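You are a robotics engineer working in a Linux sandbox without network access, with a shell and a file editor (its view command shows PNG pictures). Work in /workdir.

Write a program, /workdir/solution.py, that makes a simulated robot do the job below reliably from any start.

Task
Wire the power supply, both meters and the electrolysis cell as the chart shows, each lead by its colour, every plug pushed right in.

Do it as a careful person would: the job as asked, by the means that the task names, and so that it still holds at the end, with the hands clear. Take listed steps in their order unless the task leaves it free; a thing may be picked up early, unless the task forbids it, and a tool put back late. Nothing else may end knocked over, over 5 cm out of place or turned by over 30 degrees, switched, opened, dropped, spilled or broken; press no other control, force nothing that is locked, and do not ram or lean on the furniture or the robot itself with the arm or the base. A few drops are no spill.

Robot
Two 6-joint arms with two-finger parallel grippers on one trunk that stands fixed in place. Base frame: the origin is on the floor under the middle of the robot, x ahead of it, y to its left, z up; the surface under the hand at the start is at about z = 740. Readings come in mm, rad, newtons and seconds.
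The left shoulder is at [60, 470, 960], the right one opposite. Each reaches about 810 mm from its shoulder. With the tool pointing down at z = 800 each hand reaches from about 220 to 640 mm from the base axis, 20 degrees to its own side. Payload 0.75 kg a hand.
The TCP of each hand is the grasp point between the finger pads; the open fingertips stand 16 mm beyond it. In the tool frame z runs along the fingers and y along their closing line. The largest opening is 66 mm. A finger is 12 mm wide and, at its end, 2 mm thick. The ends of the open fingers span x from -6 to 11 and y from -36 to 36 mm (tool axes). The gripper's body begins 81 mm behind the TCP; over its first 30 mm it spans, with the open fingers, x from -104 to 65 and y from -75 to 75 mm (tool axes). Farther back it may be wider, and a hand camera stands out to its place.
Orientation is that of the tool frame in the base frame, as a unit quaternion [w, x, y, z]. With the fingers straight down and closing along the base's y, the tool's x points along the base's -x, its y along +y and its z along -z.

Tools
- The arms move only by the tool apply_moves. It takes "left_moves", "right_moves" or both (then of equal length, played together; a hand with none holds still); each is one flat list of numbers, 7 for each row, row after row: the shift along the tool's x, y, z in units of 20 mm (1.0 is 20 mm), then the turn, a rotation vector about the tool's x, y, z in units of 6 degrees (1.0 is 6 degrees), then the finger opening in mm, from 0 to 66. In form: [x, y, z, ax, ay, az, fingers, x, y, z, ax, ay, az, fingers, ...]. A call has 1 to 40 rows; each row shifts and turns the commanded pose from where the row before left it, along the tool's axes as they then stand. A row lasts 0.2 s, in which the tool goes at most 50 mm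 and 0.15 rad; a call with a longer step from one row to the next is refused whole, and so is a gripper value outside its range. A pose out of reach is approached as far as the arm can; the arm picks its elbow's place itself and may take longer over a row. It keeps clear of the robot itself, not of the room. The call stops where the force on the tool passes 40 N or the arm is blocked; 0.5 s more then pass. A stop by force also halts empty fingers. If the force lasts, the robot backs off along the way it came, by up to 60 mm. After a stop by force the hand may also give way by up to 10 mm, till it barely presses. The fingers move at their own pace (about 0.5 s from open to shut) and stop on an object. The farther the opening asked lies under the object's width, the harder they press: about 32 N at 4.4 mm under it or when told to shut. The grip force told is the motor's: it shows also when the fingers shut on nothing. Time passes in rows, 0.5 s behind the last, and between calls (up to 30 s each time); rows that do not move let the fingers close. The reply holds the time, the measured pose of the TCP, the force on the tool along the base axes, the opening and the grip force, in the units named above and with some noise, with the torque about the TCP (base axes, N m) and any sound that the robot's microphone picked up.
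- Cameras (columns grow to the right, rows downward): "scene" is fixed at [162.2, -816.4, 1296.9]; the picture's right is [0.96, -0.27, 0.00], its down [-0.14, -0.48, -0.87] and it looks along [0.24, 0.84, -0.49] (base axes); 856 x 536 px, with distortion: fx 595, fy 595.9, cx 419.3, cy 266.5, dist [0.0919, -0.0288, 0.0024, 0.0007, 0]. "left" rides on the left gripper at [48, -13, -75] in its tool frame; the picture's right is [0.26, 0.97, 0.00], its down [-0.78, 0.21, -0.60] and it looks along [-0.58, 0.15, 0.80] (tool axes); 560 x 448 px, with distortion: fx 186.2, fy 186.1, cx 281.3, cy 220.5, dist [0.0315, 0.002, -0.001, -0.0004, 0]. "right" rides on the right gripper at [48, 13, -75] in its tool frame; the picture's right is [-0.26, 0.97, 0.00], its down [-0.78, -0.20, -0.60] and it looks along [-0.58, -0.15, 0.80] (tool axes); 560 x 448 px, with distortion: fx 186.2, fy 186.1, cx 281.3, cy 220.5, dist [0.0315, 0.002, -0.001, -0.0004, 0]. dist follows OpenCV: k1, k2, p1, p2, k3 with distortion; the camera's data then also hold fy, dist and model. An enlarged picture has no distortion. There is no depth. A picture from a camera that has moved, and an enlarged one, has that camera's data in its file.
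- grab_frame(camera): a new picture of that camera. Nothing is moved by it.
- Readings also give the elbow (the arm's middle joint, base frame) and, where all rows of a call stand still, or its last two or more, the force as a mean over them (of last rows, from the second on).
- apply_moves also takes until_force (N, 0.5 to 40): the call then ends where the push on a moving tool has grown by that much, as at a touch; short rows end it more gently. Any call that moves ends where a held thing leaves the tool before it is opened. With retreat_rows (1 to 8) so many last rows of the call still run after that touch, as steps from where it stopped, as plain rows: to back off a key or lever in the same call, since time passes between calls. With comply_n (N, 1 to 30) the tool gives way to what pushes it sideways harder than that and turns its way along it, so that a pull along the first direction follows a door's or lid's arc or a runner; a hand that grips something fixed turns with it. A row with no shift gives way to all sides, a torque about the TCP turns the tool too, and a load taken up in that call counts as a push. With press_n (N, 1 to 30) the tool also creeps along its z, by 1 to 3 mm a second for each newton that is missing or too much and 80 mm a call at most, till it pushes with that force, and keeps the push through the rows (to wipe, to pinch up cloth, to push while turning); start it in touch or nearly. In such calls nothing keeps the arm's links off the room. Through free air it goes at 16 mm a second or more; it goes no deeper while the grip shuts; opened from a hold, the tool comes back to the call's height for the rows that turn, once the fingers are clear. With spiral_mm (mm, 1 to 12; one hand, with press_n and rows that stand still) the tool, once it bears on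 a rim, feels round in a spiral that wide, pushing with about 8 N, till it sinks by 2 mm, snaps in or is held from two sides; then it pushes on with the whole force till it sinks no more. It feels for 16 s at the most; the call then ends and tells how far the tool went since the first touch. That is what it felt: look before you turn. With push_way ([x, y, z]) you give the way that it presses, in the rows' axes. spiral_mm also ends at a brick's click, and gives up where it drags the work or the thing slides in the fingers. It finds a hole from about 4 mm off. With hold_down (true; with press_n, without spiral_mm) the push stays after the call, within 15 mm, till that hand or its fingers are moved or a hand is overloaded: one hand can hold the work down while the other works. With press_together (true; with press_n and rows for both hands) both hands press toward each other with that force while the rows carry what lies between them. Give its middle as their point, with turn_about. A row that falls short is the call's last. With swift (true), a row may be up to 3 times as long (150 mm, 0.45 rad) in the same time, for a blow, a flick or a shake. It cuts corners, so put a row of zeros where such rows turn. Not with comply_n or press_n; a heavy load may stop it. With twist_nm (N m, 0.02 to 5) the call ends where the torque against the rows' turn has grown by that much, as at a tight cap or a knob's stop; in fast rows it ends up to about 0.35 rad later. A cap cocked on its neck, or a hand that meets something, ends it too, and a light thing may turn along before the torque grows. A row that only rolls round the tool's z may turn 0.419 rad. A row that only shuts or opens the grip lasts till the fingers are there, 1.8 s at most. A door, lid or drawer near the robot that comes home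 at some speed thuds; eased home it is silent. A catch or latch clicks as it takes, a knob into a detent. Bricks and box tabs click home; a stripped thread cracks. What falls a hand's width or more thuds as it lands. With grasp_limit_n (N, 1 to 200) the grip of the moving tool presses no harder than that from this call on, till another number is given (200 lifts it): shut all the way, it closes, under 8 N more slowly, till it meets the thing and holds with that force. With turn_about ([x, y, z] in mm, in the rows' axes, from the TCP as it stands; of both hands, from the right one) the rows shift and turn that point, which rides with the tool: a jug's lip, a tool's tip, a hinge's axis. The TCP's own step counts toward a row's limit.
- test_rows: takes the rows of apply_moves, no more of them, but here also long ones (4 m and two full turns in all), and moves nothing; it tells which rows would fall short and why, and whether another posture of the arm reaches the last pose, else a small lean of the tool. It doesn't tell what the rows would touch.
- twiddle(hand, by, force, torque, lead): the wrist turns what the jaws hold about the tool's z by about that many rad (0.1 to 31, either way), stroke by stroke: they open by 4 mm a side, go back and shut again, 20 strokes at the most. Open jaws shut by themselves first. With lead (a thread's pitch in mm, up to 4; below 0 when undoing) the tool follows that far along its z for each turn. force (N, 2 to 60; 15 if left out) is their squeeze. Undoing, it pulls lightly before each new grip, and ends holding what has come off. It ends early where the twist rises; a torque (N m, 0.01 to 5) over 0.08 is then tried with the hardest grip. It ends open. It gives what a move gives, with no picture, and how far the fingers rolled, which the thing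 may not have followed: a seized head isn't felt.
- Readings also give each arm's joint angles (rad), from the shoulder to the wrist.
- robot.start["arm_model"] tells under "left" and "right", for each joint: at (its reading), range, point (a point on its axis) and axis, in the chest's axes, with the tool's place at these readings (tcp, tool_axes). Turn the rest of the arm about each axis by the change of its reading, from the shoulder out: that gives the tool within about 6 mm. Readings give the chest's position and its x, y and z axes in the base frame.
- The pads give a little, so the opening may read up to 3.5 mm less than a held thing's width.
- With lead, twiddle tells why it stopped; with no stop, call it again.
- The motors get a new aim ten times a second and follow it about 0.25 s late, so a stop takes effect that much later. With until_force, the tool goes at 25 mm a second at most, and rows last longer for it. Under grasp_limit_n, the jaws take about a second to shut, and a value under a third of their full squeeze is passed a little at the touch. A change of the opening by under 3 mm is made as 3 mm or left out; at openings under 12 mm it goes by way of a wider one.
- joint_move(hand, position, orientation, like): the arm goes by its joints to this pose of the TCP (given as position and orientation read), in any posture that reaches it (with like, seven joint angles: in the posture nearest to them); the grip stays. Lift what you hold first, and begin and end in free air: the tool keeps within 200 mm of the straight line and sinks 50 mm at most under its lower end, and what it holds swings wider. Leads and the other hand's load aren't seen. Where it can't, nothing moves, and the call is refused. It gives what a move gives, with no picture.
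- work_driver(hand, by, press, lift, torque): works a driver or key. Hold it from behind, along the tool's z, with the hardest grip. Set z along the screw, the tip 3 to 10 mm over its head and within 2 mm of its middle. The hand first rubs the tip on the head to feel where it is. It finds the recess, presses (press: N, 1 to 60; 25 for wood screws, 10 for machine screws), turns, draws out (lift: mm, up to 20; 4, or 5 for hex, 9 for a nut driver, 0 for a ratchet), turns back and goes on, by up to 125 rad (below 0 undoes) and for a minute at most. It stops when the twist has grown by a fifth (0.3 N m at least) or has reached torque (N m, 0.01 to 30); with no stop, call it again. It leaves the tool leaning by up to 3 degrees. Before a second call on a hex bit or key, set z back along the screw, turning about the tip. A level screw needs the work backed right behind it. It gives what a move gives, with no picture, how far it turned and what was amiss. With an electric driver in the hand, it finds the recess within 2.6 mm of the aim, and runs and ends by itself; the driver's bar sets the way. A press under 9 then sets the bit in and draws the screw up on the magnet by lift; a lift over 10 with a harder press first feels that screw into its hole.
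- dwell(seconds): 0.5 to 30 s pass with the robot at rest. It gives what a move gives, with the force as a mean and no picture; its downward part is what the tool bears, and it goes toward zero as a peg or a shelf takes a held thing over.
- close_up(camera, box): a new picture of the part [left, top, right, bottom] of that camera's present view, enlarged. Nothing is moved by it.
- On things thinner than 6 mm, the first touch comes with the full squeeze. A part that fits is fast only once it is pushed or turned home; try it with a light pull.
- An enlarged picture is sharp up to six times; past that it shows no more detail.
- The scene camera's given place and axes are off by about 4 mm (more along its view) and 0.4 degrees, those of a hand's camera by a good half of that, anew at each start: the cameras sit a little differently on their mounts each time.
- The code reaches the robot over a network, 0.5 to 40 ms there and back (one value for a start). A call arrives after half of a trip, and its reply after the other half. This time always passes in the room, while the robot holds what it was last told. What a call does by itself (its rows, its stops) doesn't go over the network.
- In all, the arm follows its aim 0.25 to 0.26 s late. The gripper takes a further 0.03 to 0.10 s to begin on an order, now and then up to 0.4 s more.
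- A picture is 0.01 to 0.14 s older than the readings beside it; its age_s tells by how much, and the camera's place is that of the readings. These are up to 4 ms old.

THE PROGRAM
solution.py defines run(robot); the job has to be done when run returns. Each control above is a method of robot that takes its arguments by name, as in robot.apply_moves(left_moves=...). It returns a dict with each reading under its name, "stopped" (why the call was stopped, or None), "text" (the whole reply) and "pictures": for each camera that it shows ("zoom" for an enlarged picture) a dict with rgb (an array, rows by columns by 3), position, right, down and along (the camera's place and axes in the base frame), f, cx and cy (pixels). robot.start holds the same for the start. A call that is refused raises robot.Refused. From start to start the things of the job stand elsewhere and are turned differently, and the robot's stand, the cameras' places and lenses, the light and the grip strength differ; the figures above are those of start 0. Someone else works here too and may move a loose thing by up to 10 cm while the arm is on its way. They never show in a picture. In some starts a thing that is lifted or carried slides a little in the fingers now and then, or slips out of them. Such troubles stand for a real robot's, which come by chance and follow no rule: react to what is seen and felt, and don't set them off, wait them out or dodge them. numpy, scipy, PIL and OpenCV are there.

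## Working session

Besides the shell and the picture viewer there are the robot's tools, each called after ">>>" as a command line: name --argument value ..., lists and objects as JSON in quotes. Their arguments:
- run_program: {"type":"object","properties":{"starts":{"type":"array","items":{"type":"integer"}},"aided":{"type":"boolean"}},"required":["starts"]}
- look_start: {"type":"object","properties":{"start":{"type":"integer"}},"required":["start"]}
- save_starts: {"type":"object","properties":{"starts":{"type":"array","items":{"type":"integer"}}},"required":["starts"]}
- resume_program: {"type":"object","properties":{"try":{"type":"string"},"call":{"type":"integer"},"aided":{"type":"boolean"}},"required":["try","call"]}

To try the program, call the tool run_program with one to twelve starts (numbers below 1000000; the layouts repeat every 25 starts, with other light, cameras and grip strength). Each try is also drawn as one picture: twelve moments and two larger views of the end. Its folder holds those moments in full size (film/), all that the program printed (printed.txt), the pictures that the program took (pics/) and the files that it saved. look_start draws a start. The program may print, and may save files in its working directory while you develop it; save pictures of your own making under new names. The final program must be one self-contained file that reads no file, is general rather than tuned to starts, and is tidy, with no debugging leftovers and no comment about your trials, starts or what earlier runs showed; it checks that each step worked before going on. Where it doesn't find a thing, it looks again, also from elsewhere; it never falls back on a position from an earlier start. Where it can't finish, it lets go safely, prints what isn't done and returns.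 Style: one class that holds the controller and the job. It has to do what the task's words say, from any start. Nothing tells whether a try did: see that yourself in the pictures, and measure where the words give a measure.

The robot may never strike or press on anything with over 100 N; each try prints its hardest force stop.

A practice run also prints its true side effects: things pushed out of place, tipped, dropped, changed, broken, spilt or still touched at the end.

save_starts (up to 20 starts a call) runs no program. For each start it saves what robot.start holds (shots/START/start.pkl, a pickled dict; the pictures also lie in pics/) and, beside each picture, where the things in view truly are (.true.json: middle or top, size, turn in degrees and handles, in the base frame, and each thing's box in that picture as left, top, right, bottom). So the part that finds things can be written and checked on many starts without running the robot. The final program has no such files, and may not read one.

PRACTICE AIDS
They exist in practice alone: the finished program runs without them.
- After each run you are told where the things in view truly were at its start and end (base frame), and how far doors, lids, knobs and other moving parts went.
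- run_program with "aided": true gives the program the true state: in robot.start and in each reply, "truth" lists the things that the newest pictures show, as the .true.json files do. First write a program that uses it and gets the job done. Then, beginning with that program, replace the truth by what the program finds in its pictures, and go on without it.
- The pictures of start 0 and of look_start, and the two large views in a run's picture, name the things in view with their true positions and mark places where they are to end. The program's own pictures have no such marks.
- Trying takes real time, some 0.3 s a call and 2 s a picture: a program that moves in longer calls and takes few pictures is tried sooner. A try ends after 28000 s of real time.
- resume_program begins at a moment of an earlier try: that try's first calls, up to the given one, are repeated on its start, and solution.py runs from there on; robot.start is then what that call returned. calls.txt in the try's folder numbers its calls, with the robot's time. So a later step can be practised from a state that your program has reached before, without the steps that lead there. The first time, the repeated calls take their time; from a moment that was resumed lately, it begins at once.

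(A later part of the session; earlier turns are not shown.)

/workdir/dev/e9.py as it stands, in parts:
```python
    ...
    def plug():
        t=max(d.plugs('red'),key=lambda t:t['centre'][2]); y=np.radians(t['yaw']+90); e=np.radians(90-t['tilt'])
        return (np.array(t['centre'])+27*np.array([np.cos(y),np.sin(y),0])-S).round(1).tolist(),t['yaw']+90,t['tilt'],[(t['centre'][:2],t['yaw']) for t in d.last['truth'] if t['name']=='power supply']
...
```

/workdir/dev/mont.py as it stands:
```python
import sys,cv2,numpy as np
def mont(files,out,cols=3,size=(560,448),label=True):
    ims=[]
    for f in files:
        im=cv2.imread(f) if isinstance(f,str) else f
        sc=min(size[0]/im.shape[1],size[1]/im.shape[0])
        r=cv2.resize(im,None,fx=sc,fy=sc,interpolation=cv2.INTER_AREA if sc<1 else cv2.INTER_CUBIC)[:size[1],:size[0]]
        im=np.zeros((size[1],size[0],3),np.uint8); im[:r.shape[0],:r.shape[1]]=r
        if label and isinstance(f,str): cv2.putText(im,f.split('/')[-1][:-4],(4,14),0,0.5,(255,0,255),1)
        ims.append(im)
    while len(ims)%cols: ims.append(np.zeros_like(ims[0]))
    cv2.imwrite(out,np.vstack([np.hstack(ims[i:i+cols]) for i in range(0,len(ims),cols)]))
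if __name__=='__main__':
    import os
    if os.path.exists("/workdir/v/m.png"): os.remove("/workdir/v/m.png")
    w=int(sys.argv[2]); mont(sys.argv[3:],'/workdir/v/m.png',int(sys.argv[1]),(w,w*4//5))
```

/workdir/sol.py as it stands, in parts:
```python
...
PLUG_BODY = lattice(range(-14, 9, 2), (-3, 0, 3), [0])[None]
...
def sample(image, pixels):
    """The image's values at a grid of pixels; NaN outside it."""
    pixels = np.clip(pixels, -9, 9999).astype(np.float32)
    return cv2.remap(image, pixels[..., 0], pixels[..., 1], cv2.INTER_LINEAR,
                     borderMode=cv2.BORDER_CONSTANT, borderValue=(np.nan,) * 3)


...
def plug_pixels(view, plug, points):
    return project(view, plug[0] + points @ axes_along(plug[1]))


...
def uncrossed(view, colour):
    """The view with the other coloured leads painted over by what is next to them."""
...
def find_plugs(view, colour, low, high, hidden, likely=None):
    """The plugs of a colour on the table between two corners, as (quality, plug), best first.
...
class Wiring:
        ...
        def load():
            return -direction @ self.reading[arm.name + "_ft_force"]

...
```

>>> run_program --starts '[300,301,302,303,304,305,306,307,308,309,310,311]'

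```text
start 300: the program ran to its end; ended at 804 s after 656 calls; force stops 0; side effects: none; picture: runs/032_start300/film.png
truly, at the start (base frame, mm): red lead middle [359.0, 265.0, 743.0]; red plug middle [449.0, 325.0, 746.0], turned -84.0 degrees; red plug middle [460.0, 226.0, 746.0], turned -84.0 degrees; yellow lead middle [334.0, 39.0, 743.0]; yellow plug middle [429.0, 93.0, 746.0], turned -88.0 degrees; yellow plug middle [432.0, -7.0, 746.0], turned -88.0 degrees; black lead middle [311.0, -18.0, 742.0]; black plug middle [460.0, 176.0, 746.0], turned -90.0 degrees; black plug middle [458.0, -214.0, 746.0], turned -90.0 degrees; green lead middle [351.0, -84.0, 743.0]; green plug middle [458.0, -44.0, 746.0], turned -99.0 degrees; green plug middle [442.0, -153.0, 746.0], turned -99.0 degrees; blue lead middle [380.0, -316.0, 743.0]; blue plug middle [487.0, -295.0, 746.0], turned -106.0 degrees; blue plug middle [459.0, -391.0, 746.0], turned -106.0 degrees; voltmeter middle [593.0, -299.0, 801.0], turned -90.0 degrees
truly, at the end (base frame, mm): red lead middle [429.0, 186.0, 766.0]; red plug middle [510.0, 243.0, 775.0], turned -91.0 degrees; red plug middle [525.0, 100.0, 775.0], turned -91.0 degrees; yellow lead middle [430.0, 9.0, 759.0]; yellow plug middle [525.0, 52.0, 775.0], turned -90.0 degrees; yellow plug middle [525.0, -33.0, 775.0], turned -90.0 degrees; black lead middle [380.0, 41.0, 751.0]; black plug middle [511.0, 287.0, 775.0], turned -91.0 degrees; black plug middle [525.0, -125.0, 775.0], turned -90.0 degrees; green lead middle [437.0, -172.0, 756.0]; green plug middle [525.0, -73.0, 775.0], turned -90.0 degrees; green plug middle [525.0, -276.0, 775.0], turned -90.0 degrees; blue lead middle [435.0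, -244.0, 759.0]; blue plug middle [525.0, -165.0, 775.0], turned -90.0 degrees; blue plug middle [525.0, -324.0, 775.0], turned -90.0 degrees; power supply middle [582.0, 263.0, 796.0], turned -91.0 degrees

start 301: the program ran to its end; ended at 1240 s after 894 calls; force stops 0; side effects: none; picture: runs/032_start301/film.png
truly, at the start (base frame, mm): red lead middle [373.0, 329.0, 743.0]; red plug middle [478.0, 355.0, 746.0], turned -103.0 degrees; red plug middle [455.0, 258.0, 746.0], turned -103.0 degrees; yellow lead middle [292.0, 107.0, 744.0]; yellow plug middle [394.0, 119.0, 746.0], turned -113.0 degrees; yellow plug middle [370.0, 26.0, 746.0], turned -113.0 degrees; black lead middle [270.0, -48.0, 740.0]; black plug middle [383.0, 174.0, 746.0], turned -77.0 degrees; black plug middle [447.0, -225.0, 746.0], turned -83.0 degrees; green lead middle [319.0, -83.0, 743.0]; green plug middle [424.0, -37.0, 746.0], turned -95.0 degrees; green plug middle [414.0, -147.0, 746.0], turned -95.0 degrees; blue lead middle [377.0, -365.0, 743.0]; blue plug middle [466.0, -302.0, 746.0], turned -82.0 degrees; blue plug middle [480.0, -401.0, 746.0], turned -82.0 degrees; ammeter middle [595.0, 87.0, 801.0], turned -90.0 degrees
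truly, at the end (base frame, mm): red lead middle [431.0, 172.0, 761.0]; red plug middle [524.0, 239.0, 775.0], turned -89.0 degrees; red plug middle [525.0, 112.0, 775.0], turned -90.0 degrees; yellow lead middle [433.0, 22.0, 759.0]; yellow plug middle [525.0, 64.0, 775.0], turned -90.0 degrees; yellow plug middle [525.0, -46.0, 775.0], turned -89.0 degrees; black lead middle [396.0, 59.0, 751.0]; black plug middle [525.0, 283.0, 775.0], turned -90.0 degrees; black plug middle [525.0, -138.0, 775.0], turned -90.0 degrees; green lead middle [432.0, -172.0, 757.0]; green plug middle [525.0, -86.0, 775.0], turned -90.0 degrees; green plug middle [525.0, -258.0, 775.0], turned -90.0 degrees; blue lead middle [432.0, -242.0, 758.0]; blue plug middle [525.0, -178.0, 775.0], turned -90.0 degrees; blue plug middle [525.0, -306.0, 775.0], turned -90.0 degrees; voltmeter middle [596.0, -282.0, 801.0], turned -90.0 degrees
A step failed: the blue plug can't be taken as planned.
A step failed: something is in the fingers' way at the yellow plug.
A step failed: something is in the fingers' way at the yellow plug.
A step failed: something is in the fingers' way at the yellow plug.

start 302: the program ran to its end; ended at 838 s after 665 calls; force stops 0; side effects: none; picture: runs/032_start302/film.png
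truly, at the start (base frame, mm): red lead middle [289.0, 385.0, 743.0]; red plug middle [389.0, 429.0, 746.0], turned -94.0 degrees; red plug middle [382.0, 329.0, 746.0], turned -94.0 degrees; yellow lead middle [281.0, 114.0, 743.0]; yellow plug middle [350.0, 198.0, 746.0], turned -67.0 degrees; yellow plug middle [390.0, 106.0, 746.0], turned -67.0 degrees; black lead middle [239.0, 53.0, 742.0]; black plug middle [365.0, 263.0, 746.0], turned -84.0 degrees; black plug middle [407.0, -125.0, 746.0], turned -84.0 degrees; green lead middle [324.0, 4.0, 743.0]; green plug middle [423.0, 61.0, 746.0], turned -89.0 degrees; green plug middle [426.0, -49.0, 746.0], turned -89.0 degrees; blue lead middle [320.0, -244.0, 743.0]; blue plug middle [415.0, -191.0, 746.0], turned -88.0 degrees; blue plug middle [418.0, -291.0, 746.0], turned -88.0 degrees; electrolysis cell middle [545.0, -3.0, 814.0], turned -90.0 degrees
truly, at the end (base frame, mm): red lead middle [378.0, 277.0, 759.0]; red plug middle [464.0, 353.0, 775.0], turned -89.0 degrees; red plug middle [475.0, 212.0, 775.0], turned -90.0 degrees; yellow lead middle [381.0, 113.0, 758.0]; yellow plug middle [475.0, 164.0, 775.0], turned -90.0 degrees; yellow plug middle [475.0, 63.0, 775.0], turned -90.0 degrees; black lead middle [342.0, 167.0, 751.0]; black plug middle [463.0, 397.0, 775.0], turned -88.0 degrees; black plug middle [475.0, -29.0, 775.0], turned -90.0 degrees; green lead middle [382.0, -63.0, 761.0]; green plug middle [475.0, 23.0, 775.0], turned -90.0 degrees; green plug middle [475.0, -154.0, 775.0], turned -90.0 degrees; blue lead middle [382.0, -135.0, 761.0]; blue plug middle [475.0, -69.0, 775.0], turned -90.0 degrees; blue plug middle [475.0, -202.0, 775.0], turned -90.0 degrees;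 power supply middle [535.0, 377.0, 796.0], turned -88.0 degrees

start 303: the program ran to its end; ended at 857 s after 683 calls; force stops 0; side effects: none; picture: runs/032_start303/film.png
truly, at the start (base frame, mm): red lead middle [297.0, 307.0, 743.0]; red plug middle [393.0, 359.0, 746.0], turned -89.0 degrees; red plug middle [395.0, 259.0, 746.0], turned -89.0 degrees; yellow lead middle [244.0, 119.0, 744.0]; yellow plug middle [345.0, 153.0, 746.0], turned -99.0 degrees; yellow plug middle [333.0, 54.0, 746.0], turned -102.0 degrees; black lead middle [241.0, 14.0, 743.0]; black plug middle [363.0, 224.0, 746.0], turned -82.0 degrees; black plug middle [411.0, -163.0, 746.0], turned -83.0 degrees; green lead middle [331.0, -29.0, 743.0]; green plug middle [427.0, 34.0, 746.0], turned -86.0 degrees; green plug middle [435.0, -76.0, 746.0], turned -86.0 degrees; blue lead middle [323.0, -295.0, 743.0]; blue plug middle [421.0, -247.0, 746.0], turned -91.0 degrees; blue plug middle [419.0, -347.0, 746.0], turned -91.0 degrees; ammeter middle [543.0, 125.0, 801.0], turned -92.0 degrees
truly, at the end (base frame, mm): red lead middle [376.0, 205.0, 760.0]; red plug middle [463.0, 277.0, 775.0], turned -86.0 degrees; red plug middle [475.0, 149.0, 775.0], turned -90.0 degrees; yellow lead middle [380.0, 58.0, 759.0]; yellow plug middle [475.0, 101.0, 775.0], turned -90.0 degrees; yellow plug middle [475.0, 13.0, 775.0], turned -90.0 degrees; black lead middle [348.0, 78.0, 752.0]; black plug middle [460.0, 321.0, 775.0], turned -86.0 degrees; black plug middle [475.0, -79.0, 775.0], turned -90.0 degrees; green lead middle [383.0, -123.0, 764.0]; green plug middle [475.0, -27.0, 775.0], turned -90.0 degrees; green plug middle [475.0, -218.0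, 775.0], turned -90.0 degrees; blue lead middle [385.0, -179.0, 762.0]; blue plug middle [475.0, -119.0, 775.0], turned -90.0 degrees; blue plug middle [475.0, -266.0, 775.0], turned -90.0 degrees; power supply middle [533.0, 303.0, 796.0], turned -86.0 degrees
A step failed: the red plug can't be taken as planned.

start 304: the program ran to its end; ended at 849 s after 684 calls; force stops 0; side effects: none; picture: runs/032_start304/film.png
truly, at the start (base frame, mm): red lead middle [336.0, 318.0, 743.0]; red plug middle [444.0, 324.0, 746.0], turned -114.0 degrees; red plug middle [403.0, 233.0, 746.0], turned -114.0 degrees; yellow lead middle [343.0, 4.0, 743.0]; yellow plug middle [399.0, 97.0, 746.0], turned -59.0 degrees; yellow plug middle [451.0, 12.0, 746.0], turned -59.0 degrees; black lead middle [296.0, -7.0, 742.0]; black plug middle [447.0, 185.0, 746.0], turned -91.0 degrees; black plug middle [441.0, -205.0, 746.0], turned -91.0 degrees; green lead middle [336.0, -107.0, 743.0]; green plug middle [434.0, -46.0, 746.0], turned -87.0 degrees; green plug middle [439.0, -156.0, 746.0], turned -87.0 degrees; blue lead middle [343.0, -283.0, 743.0]; blue plug middle [442.0, -238.0, 746.0], turned -93.0 degrees; blue plug middle [437.0, -338.0, 746.0], turned -93.0 degrees; ammeter middle [587.0, 79.0, 801.0], turned -86.0 degrees
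truly, at the end (base frame, mm): red lead middle [430.0, 188.0, 765.0]; red plug middle [518.0, 237.0, 775.0], turned -89.0 degrees; red plug middle [525.0, 113.0, 775.0], turned -90.0 degrees; yellow lead middle [431.0, 10.0, 758.0]; yellow plug middle [525.0, 64.0, 775.0], turned -90.0 degrees; yellow plug middle [525.0, -43.0, 775.0], turned -90.0 degrees; black lead middle [378.0, 41.0, 751.0]; black plug middle [518.0, 281.0, 775.0], turned -89.0 degrees; black plug middle [525.0, -135.0, 775.0], turned -90.0 degrees; green lead middle [436.0, -181.0, 757.0]; green plug middle [525.0, -83.0, 775.0], turned -90.0 degrees; green plug middle [524.0, -280.0, 775.0], turned -90.0 degrees; blue lead middle [435.0, -251.0, 758.0]; blue plug middle [525.0, -175.0, 775.0], turned -90.0 degrees; blue plug middle [525.0, -329.0, 775.0], turned -89.0 degrees; power supply middle [589.0, 260.0, 796.0], turned -89.0 degrees

start 305: the program ran to its end; ended at 848 s after 679 calls; force stops 0; side effects: none; picture: runs/032_start305/film.png
truly, at the start (base frame, mm): red lead middle [289.0, 386.0, 743.0]; red plug middle [396.0, 367.0, 746.0], turned -127.0 degrees; red plug middle [336.0, 287.0, 746.0], turned -127.0 degrees; yellow lead middle [318.0, 111.0, 743.0]; yellow plug middle [419.0, 152.0, 746.0], turned -95.0 degrees; yellow plug middle [410.0, 53.0, 746.0], turned -95.0 degrees; black lead middle [266.0, 4.0, 742.0]; black plug middle [391.0, 216.0, 746.0], turned -83.0 degrees; black plug middle [439.0, -171.0, 746.0], turned -83.0 degrees; green lead middle [293.0, -22.0, 743.0]; green plug middle [407.0, -12.0, 746.0], turned -114.0 degrees; green plug middle [363.0, -113.0, 746.0], turned -114.0 degrees; blue lead middle [284.0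, -260.0, 743.0]; blue plug middle [384.0, -219.0, 746.0], turned -95.0 degrees; blue plug middle [375.0, -318.0, 746.0], turned -95.0 degrees; electrolysis cell middle [535.0, -47.0, 814.0], turned -93.0 degrees
truly, at the end (base frame, mm): red lead middle [381.0, 224.0, 759.0]; red plug middle [475.0, 289.0, 775.0], turned -90.0 degrees; red plug middle [475.0, 164.0, 775.0], turned -90.0 degrees; yellow lead middle [381.0, 65.0, 758.0]; yellow plug middle [475.0, 116.0, 775.0], turned -90.0 degrees; yellow plug middle [475.0, 16.0, 775.0], turned -90.0 degrees; black lead middle [344.0, 114.0, 751.0]; black plug middle [475.0, 334.0, 775.0], turned -90.0 degrees; black plug middle [475.0, -76.0, 775.0], turned -90.0 degrees; green lead middle [385.0, -121.0, 760.0]; green plug middle [475.0, -24.0, 775.0], turned -90.0 degrees; green plug middle [475.0, -219.0, 775.0], turned -90.0 degrees; blue lead middle [384.0, -191.0, 758.0]; blue plug middle [475.0, -116.0, 775.0], turned -90.0 degrees; blue plug middle [475.0, -267.0, 775.0], turned -90.0 degrees; power supply middle [546.0, 312.0, 796.0], turned -90.0 degrees

start 306: the program ran to its end; ended at 857 s after 678 calls; force stops 0; side effects: none; picture: runs/032_start306/film.png
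truly, at the start (base frame, mm): red lead middle [286.0, 379.0, 743.0]; red plug middle [390.0, 410.0, 746.0], turned -101.0 degrees; red plug middle [371.0, 312.0, 746.0], turned -101.0 degrees; yellow lead middle [279.0, 98.0, 745.0]; yellow plug middle [350.0, 182.0, 746.0], turned -65.0 degrees; yellow plug middle [386.0, 90.0, 746.0], turned -67.0 degrees; black lead middle [283.0, 41.0, 742.0]; black plug middle [423.0, 241.0, 746.0], turned -88.0 degrees; black plug middle [436.0, -149.0, 746.0], turned -88.0 degrees; green lead middle [311.0, -13.0, 743.0]; green plug middle [410.0, 45.0, 746.0], turned -88.0 degrees; green plug middle [413.0, -65.0, 746.0], turned -88.0 degrees; blue lead middle [243.0, -195.0, 744.0]; blue plug middle [339.0, -142.0, 746.0], turned -88.0 degrees; blue plug middle [341.0, -243.0, 746.0], turned -89.0 degrees; electrolysis cell middle [544.0, -56.0, 814.0], turned -90.0 degrees
truly, at the end (base frame, mm): red lead middle [377.0, 228.0, 762.0]; red plug middle [462.0, 291.0, 775.0], turned -94.0 degrees; red plug middle [475.0, 153.0, 775.0], turned -90.0 degrees; yellow lead middle [380.0, 57.0, 758.0]; yellow plug middle [475.0, 104.0, 775.0], turned -90.0 degrees; yellow plug middle [475.0, 10.0, 775.0], turned -90.0 degrees; black lead middle [330.0, 84.0, 751.0]; black plug middle [465.0, 335.0, 775.0], turned -93.0 degrees; black plug middle [475.0, -82.0, 775.0], turned -90.0 degrees; green lead middle [383.0, -124.0, 762.0]; green plug middle [475.0, -30.0, 775.0], turned -90.0 degrees; green plug middle [475.0, -217.0, 775.0], turned -90.0 degrees; blue lead middle [382.0, -193.0, 763.0]; blue plug middle [475.0, -122.0, 775.0], turned -90.0 degrees; blue plug middle [475.0, -265.0, 775.0], turned -90.0 degrees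; power supply middle [534.0, 309.0, 796.0], turned -94.0 degrees

start 307: the program ran to its end; ended at 886 s after 712 calls; force stops 0; side effects: none; picture: runs/032_start307/film.png
truly, at the start (base frame, mm): red lead middle [357.0, 212.0, 743.0]; red plug middle [430.0, 292.0, 746.0], turned -70.0 degrees; red plug middle [465.0, 199.0, 746.0], turned -70.0 degrees; yellow lead middle [345.0, -25.0, 743.0]; yellow plug middle [429.0, 43.0, 746.0], turned -79.0 degrees; yellow plug middle [449.0, -55.0, 746.0], turned -79.0 degrees; black lead middle [272.0, -31.0, 739.0]; black plug middle [453.0, 134.0, 746.0], turned -100.0 degrees; black plug middle [383.0, -248.0, 746.0], turned -100.0 degrees; green lead middle [346.0, -187.0, 742.0]; green plug middle [429.0, -113.0, 746.0], turned -74.0 degrees; green plug middle [460.0, -219.0, 746.0], turned -74.0 degrees; blue lead middle [387.0, -426.0, 743.0]; blue plug middle [463.0, -349.0, 746.0], turned -72.0 degrees; electrolysis cell middle [595.0, -153.0, 814.0], turned -90.0 degrees; voltmeter middle [582.0, -355.0, 801.0], turned -93.0 degrees
truly, at the end (base frame, mm): red lead middle [431.0, 129.0, 759.0]; red plug middle [525.0, 190.0, 775.0], turned -90.0 degrees; red plug middle [525.0, 75.0, 775.0], turned -90.0 degrees; yellow lead middle [431.0, -30.0, 758.0]; yellow plug middle [525.0, 27.0, 775.0], turned -90.0 degrees; yellow plug middle [525.0, -87.0, 775.0], turned -90.0 degrees; black lead middle [394.0, 18.0, 751.0]; black plug middle [525.0, 234.0, 775.0], turned -90.0 degrees; black plug middle [525.0, -179.0, 775.0], turned -90.0 degrees; green lead middle [438.0, -228.0, 758.0]; green plug middle [525.0, -127.0, 775.0], turned -90.0 degrees; green plug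 middle [525.0, -337.0, 775.0], turned -90.0 degrees; blue lead middle [436.0, -299.0, 758.0]; blue plug middle [525.0, -219.0, 775.0], turned -90.0 degrees; blue plug middle [525.0, -385.0, 775.0], turned -90.0 degrees; voltmeter middle [596.0, -361.0, 801.0], turned -90.0 degrees
A step failed: the blue plug can't be taken as planned.
A step failed: the right arm was stopped.
A step failed: the blue plug can't be taken as planned.

start 308: the program ran to its end; ended at 921 s after 715 calls; force stops 0; side effects: none; picture: runs/032_start308/film.png
truly, at the start (base frame, mm): red lead middle [282.0, 393.0, 743.0]; red plug middle [391.0, 395.0, 746.0], turned -116.0 degrees; red plug middle [347.0, 305.0, 746.0], turned -116.0 degrees; yellow lead middle [261.0, 98.0, 744.0]; yellow plug middle [314.0, 194.0, 746.0], turned -53.0 degrees; yellow plug middle [367.0, 110.0, 746.0], turned -56.0 degrees; black lead middle [253.0, 73.0, 743.0]; black plug middle [406.0, 266.0, 746.0], turned -91.0 degrees; black plug middle [399.0, -124.0, 746.0], turned -91.0 degrees; green lead middle [294.0, 56.0, 745.0]; green plug middle [413.0, 54.0, 746.0], turned -124.0 degrees; green plug middle [352.0, -37.0, 746.0], turned -124.0 degrees; blue lead middle [298.0, -227.0, 743.0]; blue plug middle [396.0, -180.0, 746.0], turned -92.0 degrees; blue plug middle [392.0, -280.0, 746.0], turned -92.0 degrees; voltmeter middle [536.0, -190.0, 801.0], turned -88.0 degrees
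truly, at the end (base frame, mm): red lead middle [377.0, 284.0, 762.0]; red plug middle [464.0, 337.0, 775.0], turned -97.0 degrees; red plug middle [475.0, 211.0, 775.0], turned -90.0 degrees; yellow lead middle [381.0, 113.0, 758.0]; yellow plug middle [475.0, 163.0, 775.0], turned -90.0 degrees; yellow plug middle [475.0, 63.0, 775.0], turned -90.0 degrees; black lead middle [348.0, 136.0, 751.0]; black plug middle [469.0, 380.0, 775.0], turned -96.0 degrees; black plug middle [475.0, -29.0, 775.0], turned -90.0 degrees; green lead middle [384.0, -76.0, 761.0]; green plug middle [475.0, 23.0, 775.0], turned -90.0 degrees; green plug middle [475.0, -165.0, 775.0], turned -90.0 degrees; blue lead middle [384.0, -141.0, 758.0]; blue plug middle [475.0, -69.0, 775.0], turned -90.0 degrees; blue plug middle [475.0, -213.0, 775.0], turned -90.0 degrees; power supply middle [537.0, 350.0, 796.0], turned -97.0 degrees
A step failed: the black plug can't be taken as planned.

start 309: the program ran to its end; ended at 886 s after 711 calls; force stops 0; side effects: none; picture: runs/032_start309/film.png
truly, at the start (base frame, mm): red lead middle [287.0, 256.0, 743.0]; red plug middle [365.0, 332.0, 746.0], turned -73.0 degrees; red plug middle [394.0, 236.0, 746.0], turned -73.0 degrees; yellow lead middle [355.0, 82.0, 743.0]; yellow plug middle [457.0, 119.0, 746.0], turned -97.0 degrees; yellow plug middle [444.0, 19.0, 746.0], turned -97.0 degrees; black lead middle [294.0, -11.0, 743.0]; black plug middle [439.0, 189.0, 746.0], turned -88.0 degrees; black plug middle [441.0, -192.0, 746.0], turned -82.0 degrees; green lead middle [351.0, -106.0, 743.0]; green plug middle [445.0, -40.0, 746.0], turned -84.0 degrees; green plug middle [457.0, -149.0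, 746.0], turned -84.0 degrees; blue lead middle [312.0, -253.0, 744.0]; blue plug middle [418.0, -267.0, 746.0], turned -124.0 degrees; blue plug middle [371.0, -340.0, 746.0], turned -118.0 degrees; ammeter middle [595.0, 87.0, 801.0], turned -90.0 degrees
truly, at the end (base frame, mm): red lead middle [428.0, 194.0, 763.0]; red plug middle [511.0, 249.0, 775.0], turned -99.0 degrees; red plug middle [525.0, 112.0, 775.0], turned -91.0 degrees; yellow lead middle [431.0, 9.0, 758.0]; yellow plug middle [525.0, 64.0, 775.0], turned -90.0 degrees; yellow plug middle [525.0, -44.0, 775.0], turned -90.0 degrees; black lead middle [401.0, 34.0, 751.0]; black plug middle [517.0, 292.0, 775.0], turned -98.0 degrees; black plug middle [525.0, -136.0, 775.0], turned -90.0 degrees; green lead middle [430.0, -173.0, 769.0]; green plug middle [525.0, -84.0, 775.0], turned -90.0 degrees; green plug middle [525.0, -263.0, 775.0], turned -90.0 degrees; blue lead middle [434.0, -236.0, 757.0]; blue plug middle [525.0, -176.0, 775.0], turned -90.0 degrees; blue plug middle [525.0, -311.0, 775.0], turned -90.0 degrees; power supply middle [585.0, 260.0, 796.0], turned -99.0 degrees
A step failed: the blue plug can't be taken as planned.

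start 310: the program ran to its end; ended at 1065 s after 820 calls; force stops 0; side effects: none; picture: runs/032_start310/film.png
truly, at the start (base frame, mm): red lead middle [367.0, 324.0, 743.0]; red plug middle [465.0, 370.0, 746.0], turned -92.0 degrees; red plug middle [461.0, 270.0, 746.0], turned -92.0 degrees; yellow lead middle [356.0, 67.0, 744.0]; yellow plug middle [443.0, 136.0, 746.0], turned -80.0 degrees; yellow plug middle [456.0, 39.0, 746.0], turned -74.0 degrees; black lead middle [272.0, 14.0, 739.0]; black plug middle [450.0, 183.0, 746.0], turned -99.0 degrees; black plug middle [387.0, -201.0, 746.0], turned -99.0 degrees; green lead middle [351.0, -38.0, 745.0]; green plug middle [464.0, -16.0, 746.0], turned -106.0 degrees; green plug middle [429.0, -120.0, 746.0], turned -106.0 degrees; blue lead middle [355.0, -293.0, 743.0]; blue plug middle [460.0, -269.0, 746.0], turned -105.0 degrees; blue plug middle [435.0, -366.0, 746.0], turned -105.0 degrees; voltmeter middle [582.0, -281.0, 801.0], turned -90.0 degrees
truly, at the end (base frame, mm): red lead middle [429.0, 173.0, 758.0]; red plug middle [520.0, 236.0, 775.0], turned -88.0 degrees; red plug middle [525.0, 115.0, 775.0], turned -90.0 degrees; yellow lead middle [431.0, 12.0, 758.0]; yellow plug middle [525.0, 67.0, 775.0], turned -90.0 degrees; yellow plug middle [525.0, -37.0, 775.0], turned -90.0 degrees; black lead middle [402.0, 23.0, 751.0]; black plug middle [519.0, 280.0, 775.0], turned -88.0 degrees; black plug middle [525.0, -129.0, 775.0], turned -90.0 degrees; green lead middle [441.0, -164.0, 767.0]; green plug middle [525.0, -77.0, 775.0], turned -90.0 degrees; green plug middle [525.0, -260.0, 775.0], turned -90.0 degrees; blue lead middle [432.0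, -232.0, 765.0]; blue plug middle [525.0, -169.0, 775.0], turned -90.0 degrees; blue plug middle [525.0, -308.0, 775.0], turned -90.0 degrees; voltmeter middle [596.0, -284.0, 801.0], turned -90.0 degrees
A step failed: the plug slipped out of the fingers.

start 311: the program ran to its end; ended at 1644 s after 1104 calls; force stops 0; side effects: none; picture: runs/032_start311/film.png
truly, at the start (base frame, mm): red lead middle [367.0, 287.0, 743.0]; red plug middle [423.0, 380.0, 746.0], turned -58.0 degrees; red plug middle [475.0, 295.0, 746.0], turned -58.0 degrees; yellow lead middle [387.0, 69.0, 743.0]; yellow plug middle [437.0, 162.0, 746.0], turned -55.0 degrees; yellow plug middle [497.0, 85.0, 746.0], turned -58.0 degrees; black lead middle [353.0, 27.0, 742.0]; black plug middle [513.0, 213.0, 746.0], turned -93.0 degrees; black plug middle [486.0, -176.0, 746.0], turned -93.0 degrees; green lead middle [377.0, -37.0, 743.0]; green plug middle [480.0, 12.0, 746.0], turned -91.0 degrees; green plug middle [475.0, -94.0, 746.0], turned -94.0 degrees; blue lead middle [327.0, -210.0, 744.0]; blue plug middle [411.0, -145.0, 746.0], turned -83.0 degrees; blue plug middle [432.0, -245.0, 746.0], turned -80.0 degrees; ammeter middle [627.0, 146.0, 801.0], turned -89.0 degrees
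truly, at the end (base frame, mm): red lead middle [463.0, 281.0, 753.0]; red plug middle [575.0, 298.0, 775.0], turned -90.0 degrees; red plug middle [534.0, 280.0, 746.0], turned -56.0 degrees; yellow lead middle [481.0, 73.0, 759.0]; yellow plug middle [575.0, 133.0, 775.0], turned -90.0 degrees; yellow plug middle [575.0, 16.0, 775.0], turned -90.0 degrees; black lead middle [428.0, 123.0, 751.0]; black plug middle [575.0, 342.0, 775.0], turned -90.0 degrees; black plug middle [575.0, -76.0, 775.0], turned -90.0 degrees; green lead middle [482.0, -111.0, 757.0]; green plug middle [575.0, -24.0, 775.0], turned -90.0 degrees; green plug middle [575.0, -200.0, 775.0], turned -91.0 degrees; blue lead middle [482.0, -182.0, 758.0]; blue plug middle [575.0, -116.0, 775.0], turned -90.0 degrees; blue plug middle [575.0, -248.0, 775.0], turned -90.0 degrees; power supply middle [646.0, 320.0, 796.0], turned -90.0 degrees
A step failed: no loose red plug is to be seen.
A step failed: the black plug can't be taken as planned.
A step failed: the black plug can't be taken as planned.
A step failed: no loose red plug is to be seen.
A step failed: no loose red plug is to be seen.
Not done: no red plug is home in socket 1 of the ammeter.
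```

```bash
cd /workdir && ls runs/032_start311 && ls runs/032_start311/pics | wc -l && ls runs/032_start311/pics | tail -8 && sed -n 1,5p runs/032_start311/calls.txt && cat dev/rl2.py
```

```text
calls.txt
film
film.png
pics
printed.txt
solution.py
670
995_zoom.json
995_zoom.png
996_zoom.json
996_zoom.png
998_zoom.json
998_zoom.png
999_zoom.json
999_zoom.png
1 3.0 s apply_moves
2 6.2 s apply_moves
3 6.2 s close_up
4 6.9 s close_up
5 7.5 s close_up
# montage over runs: rl2.py COLS W run:call,call ...
import sys; sys.path[:0]=['/workdir/dev']
from rl import *
from mont import mont
ims=[]
for a in sys.argv[3:]:
    run,cs=a.split(':'); L,F=load(run)
    for c in cs.split(','):
        c=max(k for k in F if k<=int(c)); im=cv2.imread(F[c]); im=(255*(im/255.)**0.7).astype(np.uint8); cv2.putText(im,f'{run[-2:]}:{c}',(4,28),0,1,(255,0,255),2); ims.append(im)
W=int(sys.argv[2]); mont(ims,'/workdir/v/m.png',int(sys.argv[1]),(W,W*4//5))
```

View /workdir/runs/032_start311/film.png

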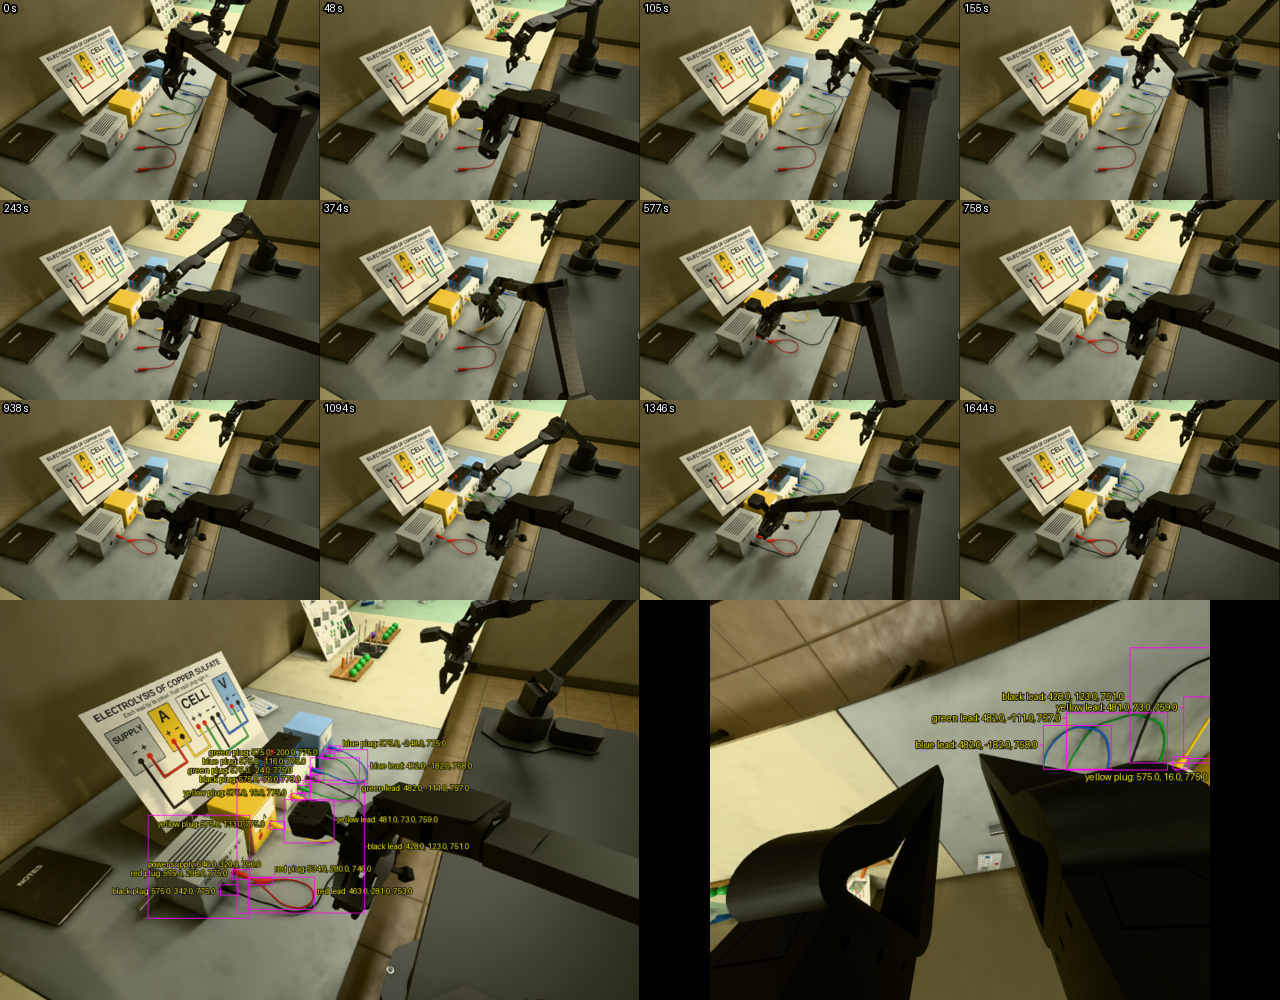

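```bash
cd /workdir && awk '$2>520 && $2<720 && $4=="close_up" {printf "%s(%s) ", $1, $2}' runs/032_start311/calls.txt; cat dev/mont.py; sed -n 1,30p dev/rl.py
```

```text
350(534.0) 353(539.4) 355(541.8) 356(541.9) 361(545.0) 369(550.2) 375(557.4) 387(573.8) 391(579.6) 392(579.7) 395(584.3) 409(601.4) 410(601.5) 412(604.5) 414(606.8) 416(610.3) 418(614.7) 421(621.4) 424(628.1) 427(634.0) 429(637.4) 432(643.4) 434(646.9) 436(651.2) 439(657.5) 442(663.9) 445(669.5) 447(672.9) 449(676.8) 451(680.1) 453(684.0) 455(688.8) 458(696.1) 460(699.9) 462(703.8) 464(708.7) 466(711.4) 468(719.8) import sys,cv2,numpy as np
def mont(files,out,cols=3,size=(560,448),label=True):
    ims=[]
    for f in files:
        im=cv2.imread(f) if isinstance(f,str) else f
        sc=min(size[0]/im.shape[1],size[1]/im.shape[0])
        r=cv2.resize(im,None,fx=sc,fy=sc,interpolation=cv2.INTER_AREA if sc<1 else cv2.INTER_CUBIC)[:size[1],:size[0]]
        im=np.zeros((size[1],size[0],3),np.uint8); im[:r.shape[0],:r.shape[1]]=r
        if label and isinstance(f,str): cv2.putText(im,f.split('/')[-1][:-4],(4,14),0,0.5,(255,0,255),1)
        ims.append(im)
    while len(ims)%cols: ims.append(np.zeros_like(ims[0]))
    cv2.imwrite(out,np.vstack([np.hstack(ims[i:i+cols]) for i in range(0,len(ims),cols)]))
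if __name__=='__main__':
    import os
    if os.path.exists("/workdir/v/m.png"): os.remove("/workdir/v/m.png")
    w=int(sys.argv[2]); mont(sys.argv[3:],'/workdir/v/m.png',int(sys.argv[1]),(w,w*4//5))
import sys,pickle,glob,os; sys.path[:0]=['/workdir','/workdir/dev']
import numpy as np, cv2, sol
from sol import *
np.set_printoptions(precision=1, suppress=True, linewidth=220)
def rdir(run):
    a,*b=run.split('s'); return sorted(glob.glob(f'/workdir/runs/{a}_start'+(b[0] if b else '*')))[0]
def load(run):
    d=rdir(run); L=pickle.load(open(d+'/log.pkl','rb')); F=sorted(glob.glob(d+'/pics/*_zoom.png'),key=lambda f:int(os.path.basename(f).split('_')[0]))
    return L,dict(zip([i for i,(n,k,o) in enumerate(L) if n=='close_up'],F))
class Fake:
    def __init__(s,L):
        s.start=L[0][2]
        for p in s.start['pictures'].values(): p['rgb']=np.zeros((448,560,3),np.uint8)
def joints(run):
    L,_=load(run); w=Wiring(Fake(L)); out={}
    for i,(n,k,o) in enumerate(L):
        if n!='apply_moves': continue
        w.reading=o
        for a in w.arms:
            if a.name+'_moves' in k:
                p,R=a.command; path=[]
                q=inverse(a,w.read_pose(a.name),np.array(o[a.name+'_joint angles'])[JOINTS])
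                for r in np.array(k[a.name+'_moves']).reshape(-1,7): p=p+R@r[:3]*20; R=R@rotation(np.radians(r[3:6]*6)); path.append((p,R))
                a.command=w.read_pose(a.name) if o['stopped'] else (p,R)
                out[i]=Record(arm=a,q=q,dq=q-a.joints,e=inverse(a,a.command,q)-q,path=path,o=o,J=forward(a,q)[2]); a.joints=q
    return out
if __name__=='__main__':
    from mont import mont
    if os.path.exists('/workdir/v/m.png'): os.remove('/workdir/v/m.png')
    L,F=load(sys.argv[1]); W=int(sys.argv[3]); ims=[]
```

```bash
cd /workdir && cat > dev/um.py <<'E'
# montage for runs without the wrapper: um.py COLS W RUNDIR call,call
import sys,glob,os; sys.path[:0]=['/workdir/dev']
import cv2,numpy as np
from mont import mont
d=sys.argv[3]; C=[int(l.split()[0]) for l in open(d+'/calls.txt') if 'close_up' in l]
F=dict(zip(C,sorted(glob.glob(d+'/pics/*_zoom.png'),key=lambda f:int(os.path.basename(f).split('_')[0]))))
ims=[]
for c in sys.argv[4].split(','):
    c=max(k for k in F if k<=int(c)); im=cv2.imread(F[c]); im=(255*(im/255.)**0.7).astype(np.uint8); cv2.putText(im,f'{c}',(4,28),0,1,(255,0,255),2); ims.append(im)
W=int(sys.argv[2]); mont(ims,'/workdir/v/m.png',int(sys.argv[1]),(W,W*4//5))
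E
python3 dev/um.py 3 480 runs/032_start311 392,410,414,416,418,449
```

```text
(no output)
```

View /workdir/v/m.png

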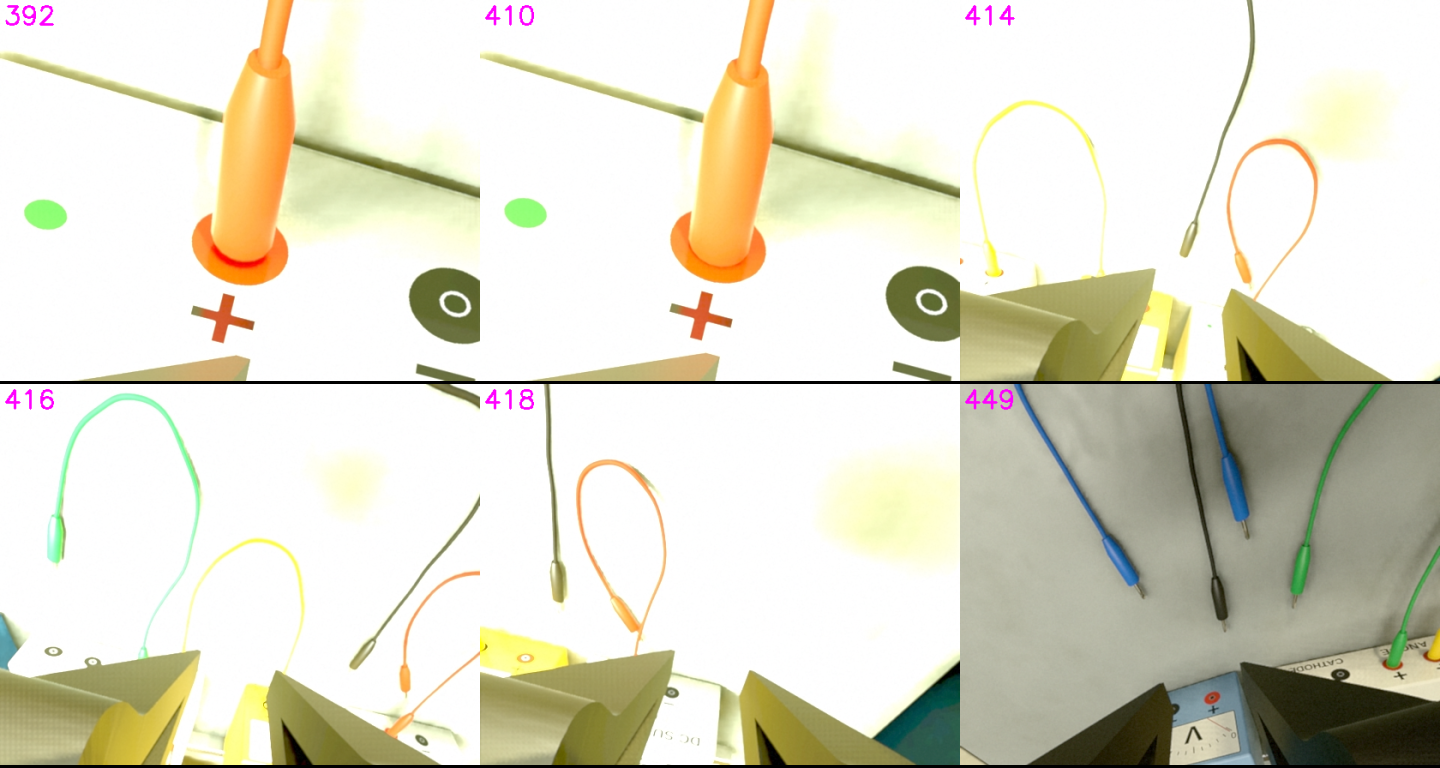

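```bash
cd /workdir && cat > dev/uv.py <<'E'
import sys,glob,os,json; sys.path[:0]=['/workdir','/workdir/dev']
import cv2,numpy as np,sol
from sol import *
np.set_printoptions(precision=2, suppress=True, linewidth=220)
def files(d):
    C=[int(l.split()[0]) for l in open(d+'/calls.txt') if 'close_up' in l]
    return dict(zip(C,sorted(glob.glob(d+'/pics/*_zoom.png'),key=lambda f:int(os.path.basename(f).split('_')[0]))))
def view(f):
    j=json.load(open(f[:-4]+'.json')); rgb=cv2.GaussianBlur(cv2.imread(f)[...,::-1].astype(np.float32),(0,0),0.9)
    return Record(position=np.array(j['position']),axes=np.array([j[k] for k in('right','down','along')]).T,focus=np.array([j['f'],j.get('fy',j['f'])]),centre=np.array([j['cx'],j['cy']]),size=rgb.shape[1::-1],rgb=rgb,log=np.log(rgb+10))
E
cat > dev/t56.py <<'E'
from uv import *
F=files('/workdir/runs/032_start311')
co=sol.colour_of
def col(view,plug):
    beside = np.hstack([PLUG_BODY * [1, 0.7, 1] + [0, aside, 0] for aside in (-16, 16)])
    body, table = (np.nanmedian(sample(view.log, plug_pixels(view, plug, points))[0], 0) for points in (PLUG_BODY, beside))
    r=co(view,plug); print('   colour',plug[0],np.exp(body)-10,np.exp(table)-10,body-table,r); return r
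sol.colour_of=col
bs=sol.best_start
def b(*a,**k):
    r=bs(*a,**k); print('   start',round(r[0],2),r[1][0]); return r
sol.best_start=b
for c in (414,418):
    v=view(F[c]); print(c)
    print(find_plugs(v,'red',(450,200),(620,400),np.zeros(v.size[::-1],bool)))
    u=uncrossed(v,'red'); cv2.imwrite(f'/workdir/v/u{c}.png',np.hstack([v.rgb,u.rgb])[...,::-1])
E
cd dev && python3 t56.py 2>&1 | head -60; cd ..; python3 dev/mont.py 1 1000 v/u414.png >/dev/null; python3 - <<'E'
import cv2,numpy as np
cv2.imwrite('/workdir/v/m.png',np.vstack([cv2.resize(cv2.imread(f'/workdir/v/u{c}.png'),(1120,448)) for c in (414,418)]))
E
```

```text
[ WARN:0@1.588] global loadsave.cpp:1063 imwrite_ Unsupported depth image for selected encoder is fallbacked to CV_8U.
414
[]
418
   start 0.24 [464.85 241.46 746.  ]
   start 0.25 [461.91 240.84 746.  ]
   start 0.12 [525.2  275.66 746.  ]
   start 0.13 [519.13 271.26 746.  ]
   start 0.23 [481.55 249.48 746.  ]
   start 0.23 [480.09 249.17 746.  ]
   start 0.1 [537.69 283.44 746.  ]
   start 0.14 [539.16 283.75 746.  ]
[]
```

View /workdir/v/m.png

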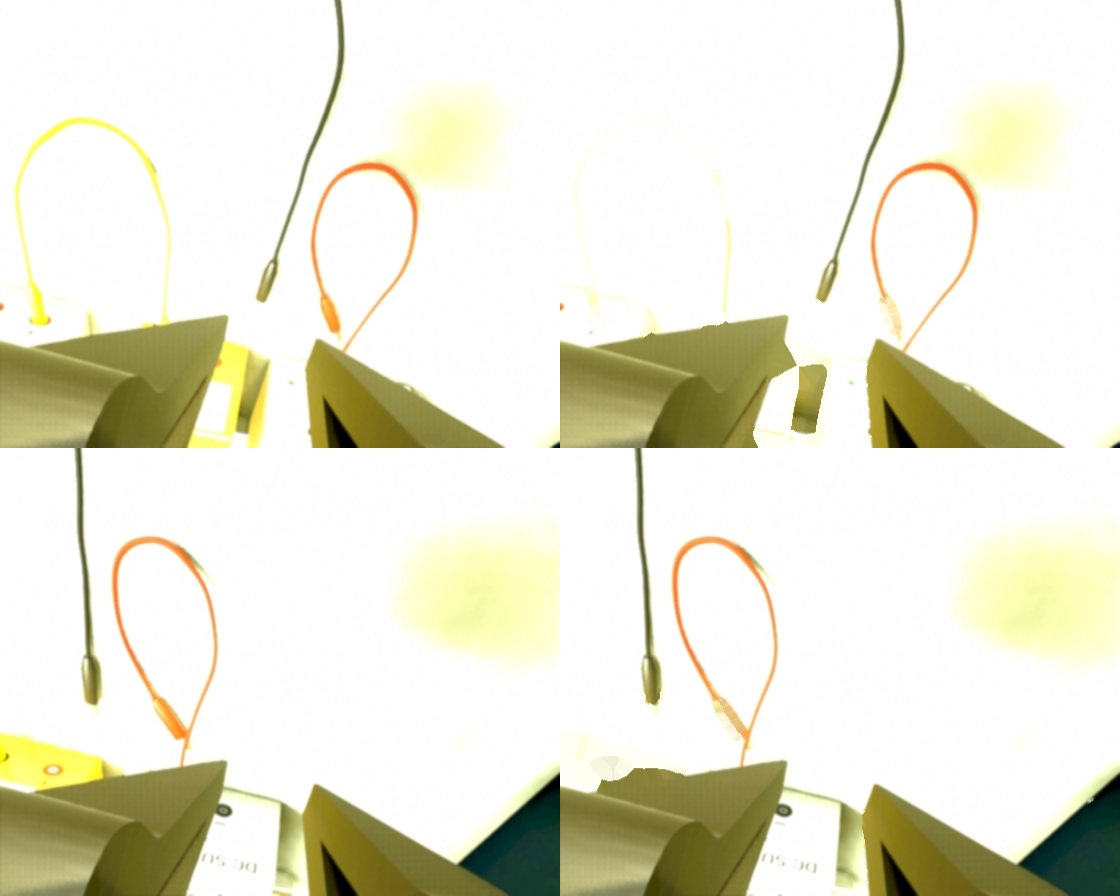

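```bash
cd /workdir && cat > dev/t57.py <<'E'
from uv import *
for d in sorted(glob.glob('/workdir/runs/0*_start*')):
    F=files(d); S={'L':[], 'R':[]}
    for c,f in list(F.items())[::4]:
        j=json.load(open(f[:-4]+'.json')); im=cv2.imread(f)[::4,::4]
        side='L' if j['right'][0]*0+np.cross(j['right'],j['along'])[0]*0+j['position'][1]>0 else 'R'
        S[side].append(np.mean(im.min(2)>250))
    m={k:np.percentile(v,[25,50,90]) for k,v in S.items() if v}
    if max(x[2] for x in m.values())>0.1: print(os.path.basename(d),m)
F=files('/workdir/runs/032_start311')
print([(c,int(100*np.mean(cv2.imread(f)[::4,::4].min(2)>250))) for c,f in list(F.items())[:150:3]])
print(open(F[414][:-4]+'.json').read()[:600])
E
cd dev; python3 t57.py; ls ../shots | wc -l; python3 um.py 4 360 ../runs/032_start311 4,20,38,48,300,310,330,345
```

```text
65Traceback (most recent call last):
  File "/workdir/dev/t57.py", line 9, in <module>
    if max(x[2] for x in m.values())>0.1: print(os.path.basename(d),m)
       ~~~^^^^^^^^^^^^^^^^^^^^^^^^^^
ValueError: max() iterable argument is empty
```

View /workdir/v/m.png

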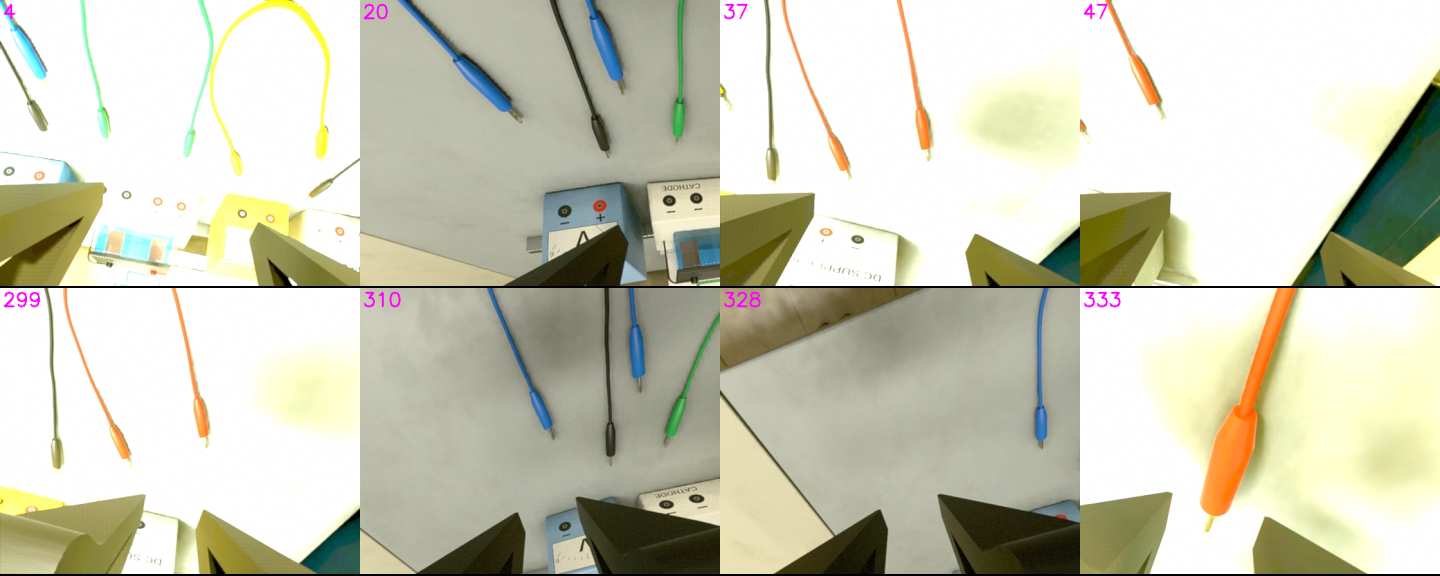

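```bash
cd /workdir/dev && sed -i 's/if max(x\[2\] for x in m.values())>0.1/if m and max(x[2] for x in m.values())>0.1/' t57.py && python3 t57.py; ls ../shots | sort -n | tr '\n' ' '; ls ../shots/1 ../shots/1/pics
```

```text
032_start311 {'L': array([0.35, 0.56, 0.72]), 'R': array([0., 0., 0.])}
[(3, 65), (7, 62), (11, 55), (16, 0), (20, 0), (24, 0), (29, 71), (37, 65), (44, 0), (52, 0), (59, 65), (68, 0), (75, 74), (81, 69), (88, 0), (95, 62), (101, 55), (108, 0), (129, 0), (135, 0), (154, 0), (168, 0), (175, 35), (198, 40), (212, 16), (232, 68), (238, 35), (261, 32), (275, 0), (295, 39), (301, 59), (308, 0), (315, 56), (321, 66), (328, 0), (350, 25), (356, 20), (375, 17), (392, 63), (410, 65), (416, 70), (424, 59), (432, 66), (439, 0), (447, 0), (453, 0), (460, 70), (466, 38), (485, 35), (497, 72)]
{"position": [329.3, 191.5, 1033.4], "right": [-0.2317, 0.9686, -0.0903], "down": [0.5967, 0.2148, 0.7732], "along": [0.7683, 0.1253, -0.6277], "f": 359.3, "cx": 267.5, "cy": 411.0, "age_s": 0.037}
0 1 2 3 4 5 6 7 8 9 10 11 12 13 14 15 16 17 18 19 20 21 22 23 24 100 101 102 103 104 105 106 107 108 109 110 111 112 113 114 115 116 117 118 119 120 121 122 123 124 125 126 127 128 129 130 131 132 133 134 135 136 137 138 139 ../shots/1:
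pics
start.pkl

../shots/1/pics:
000_left.json
000_left.png
000_left.true.json
000_right.json
000_right.png
000_right.true.json
000_scene.json
000_scene.png
000_scene.true.json
```

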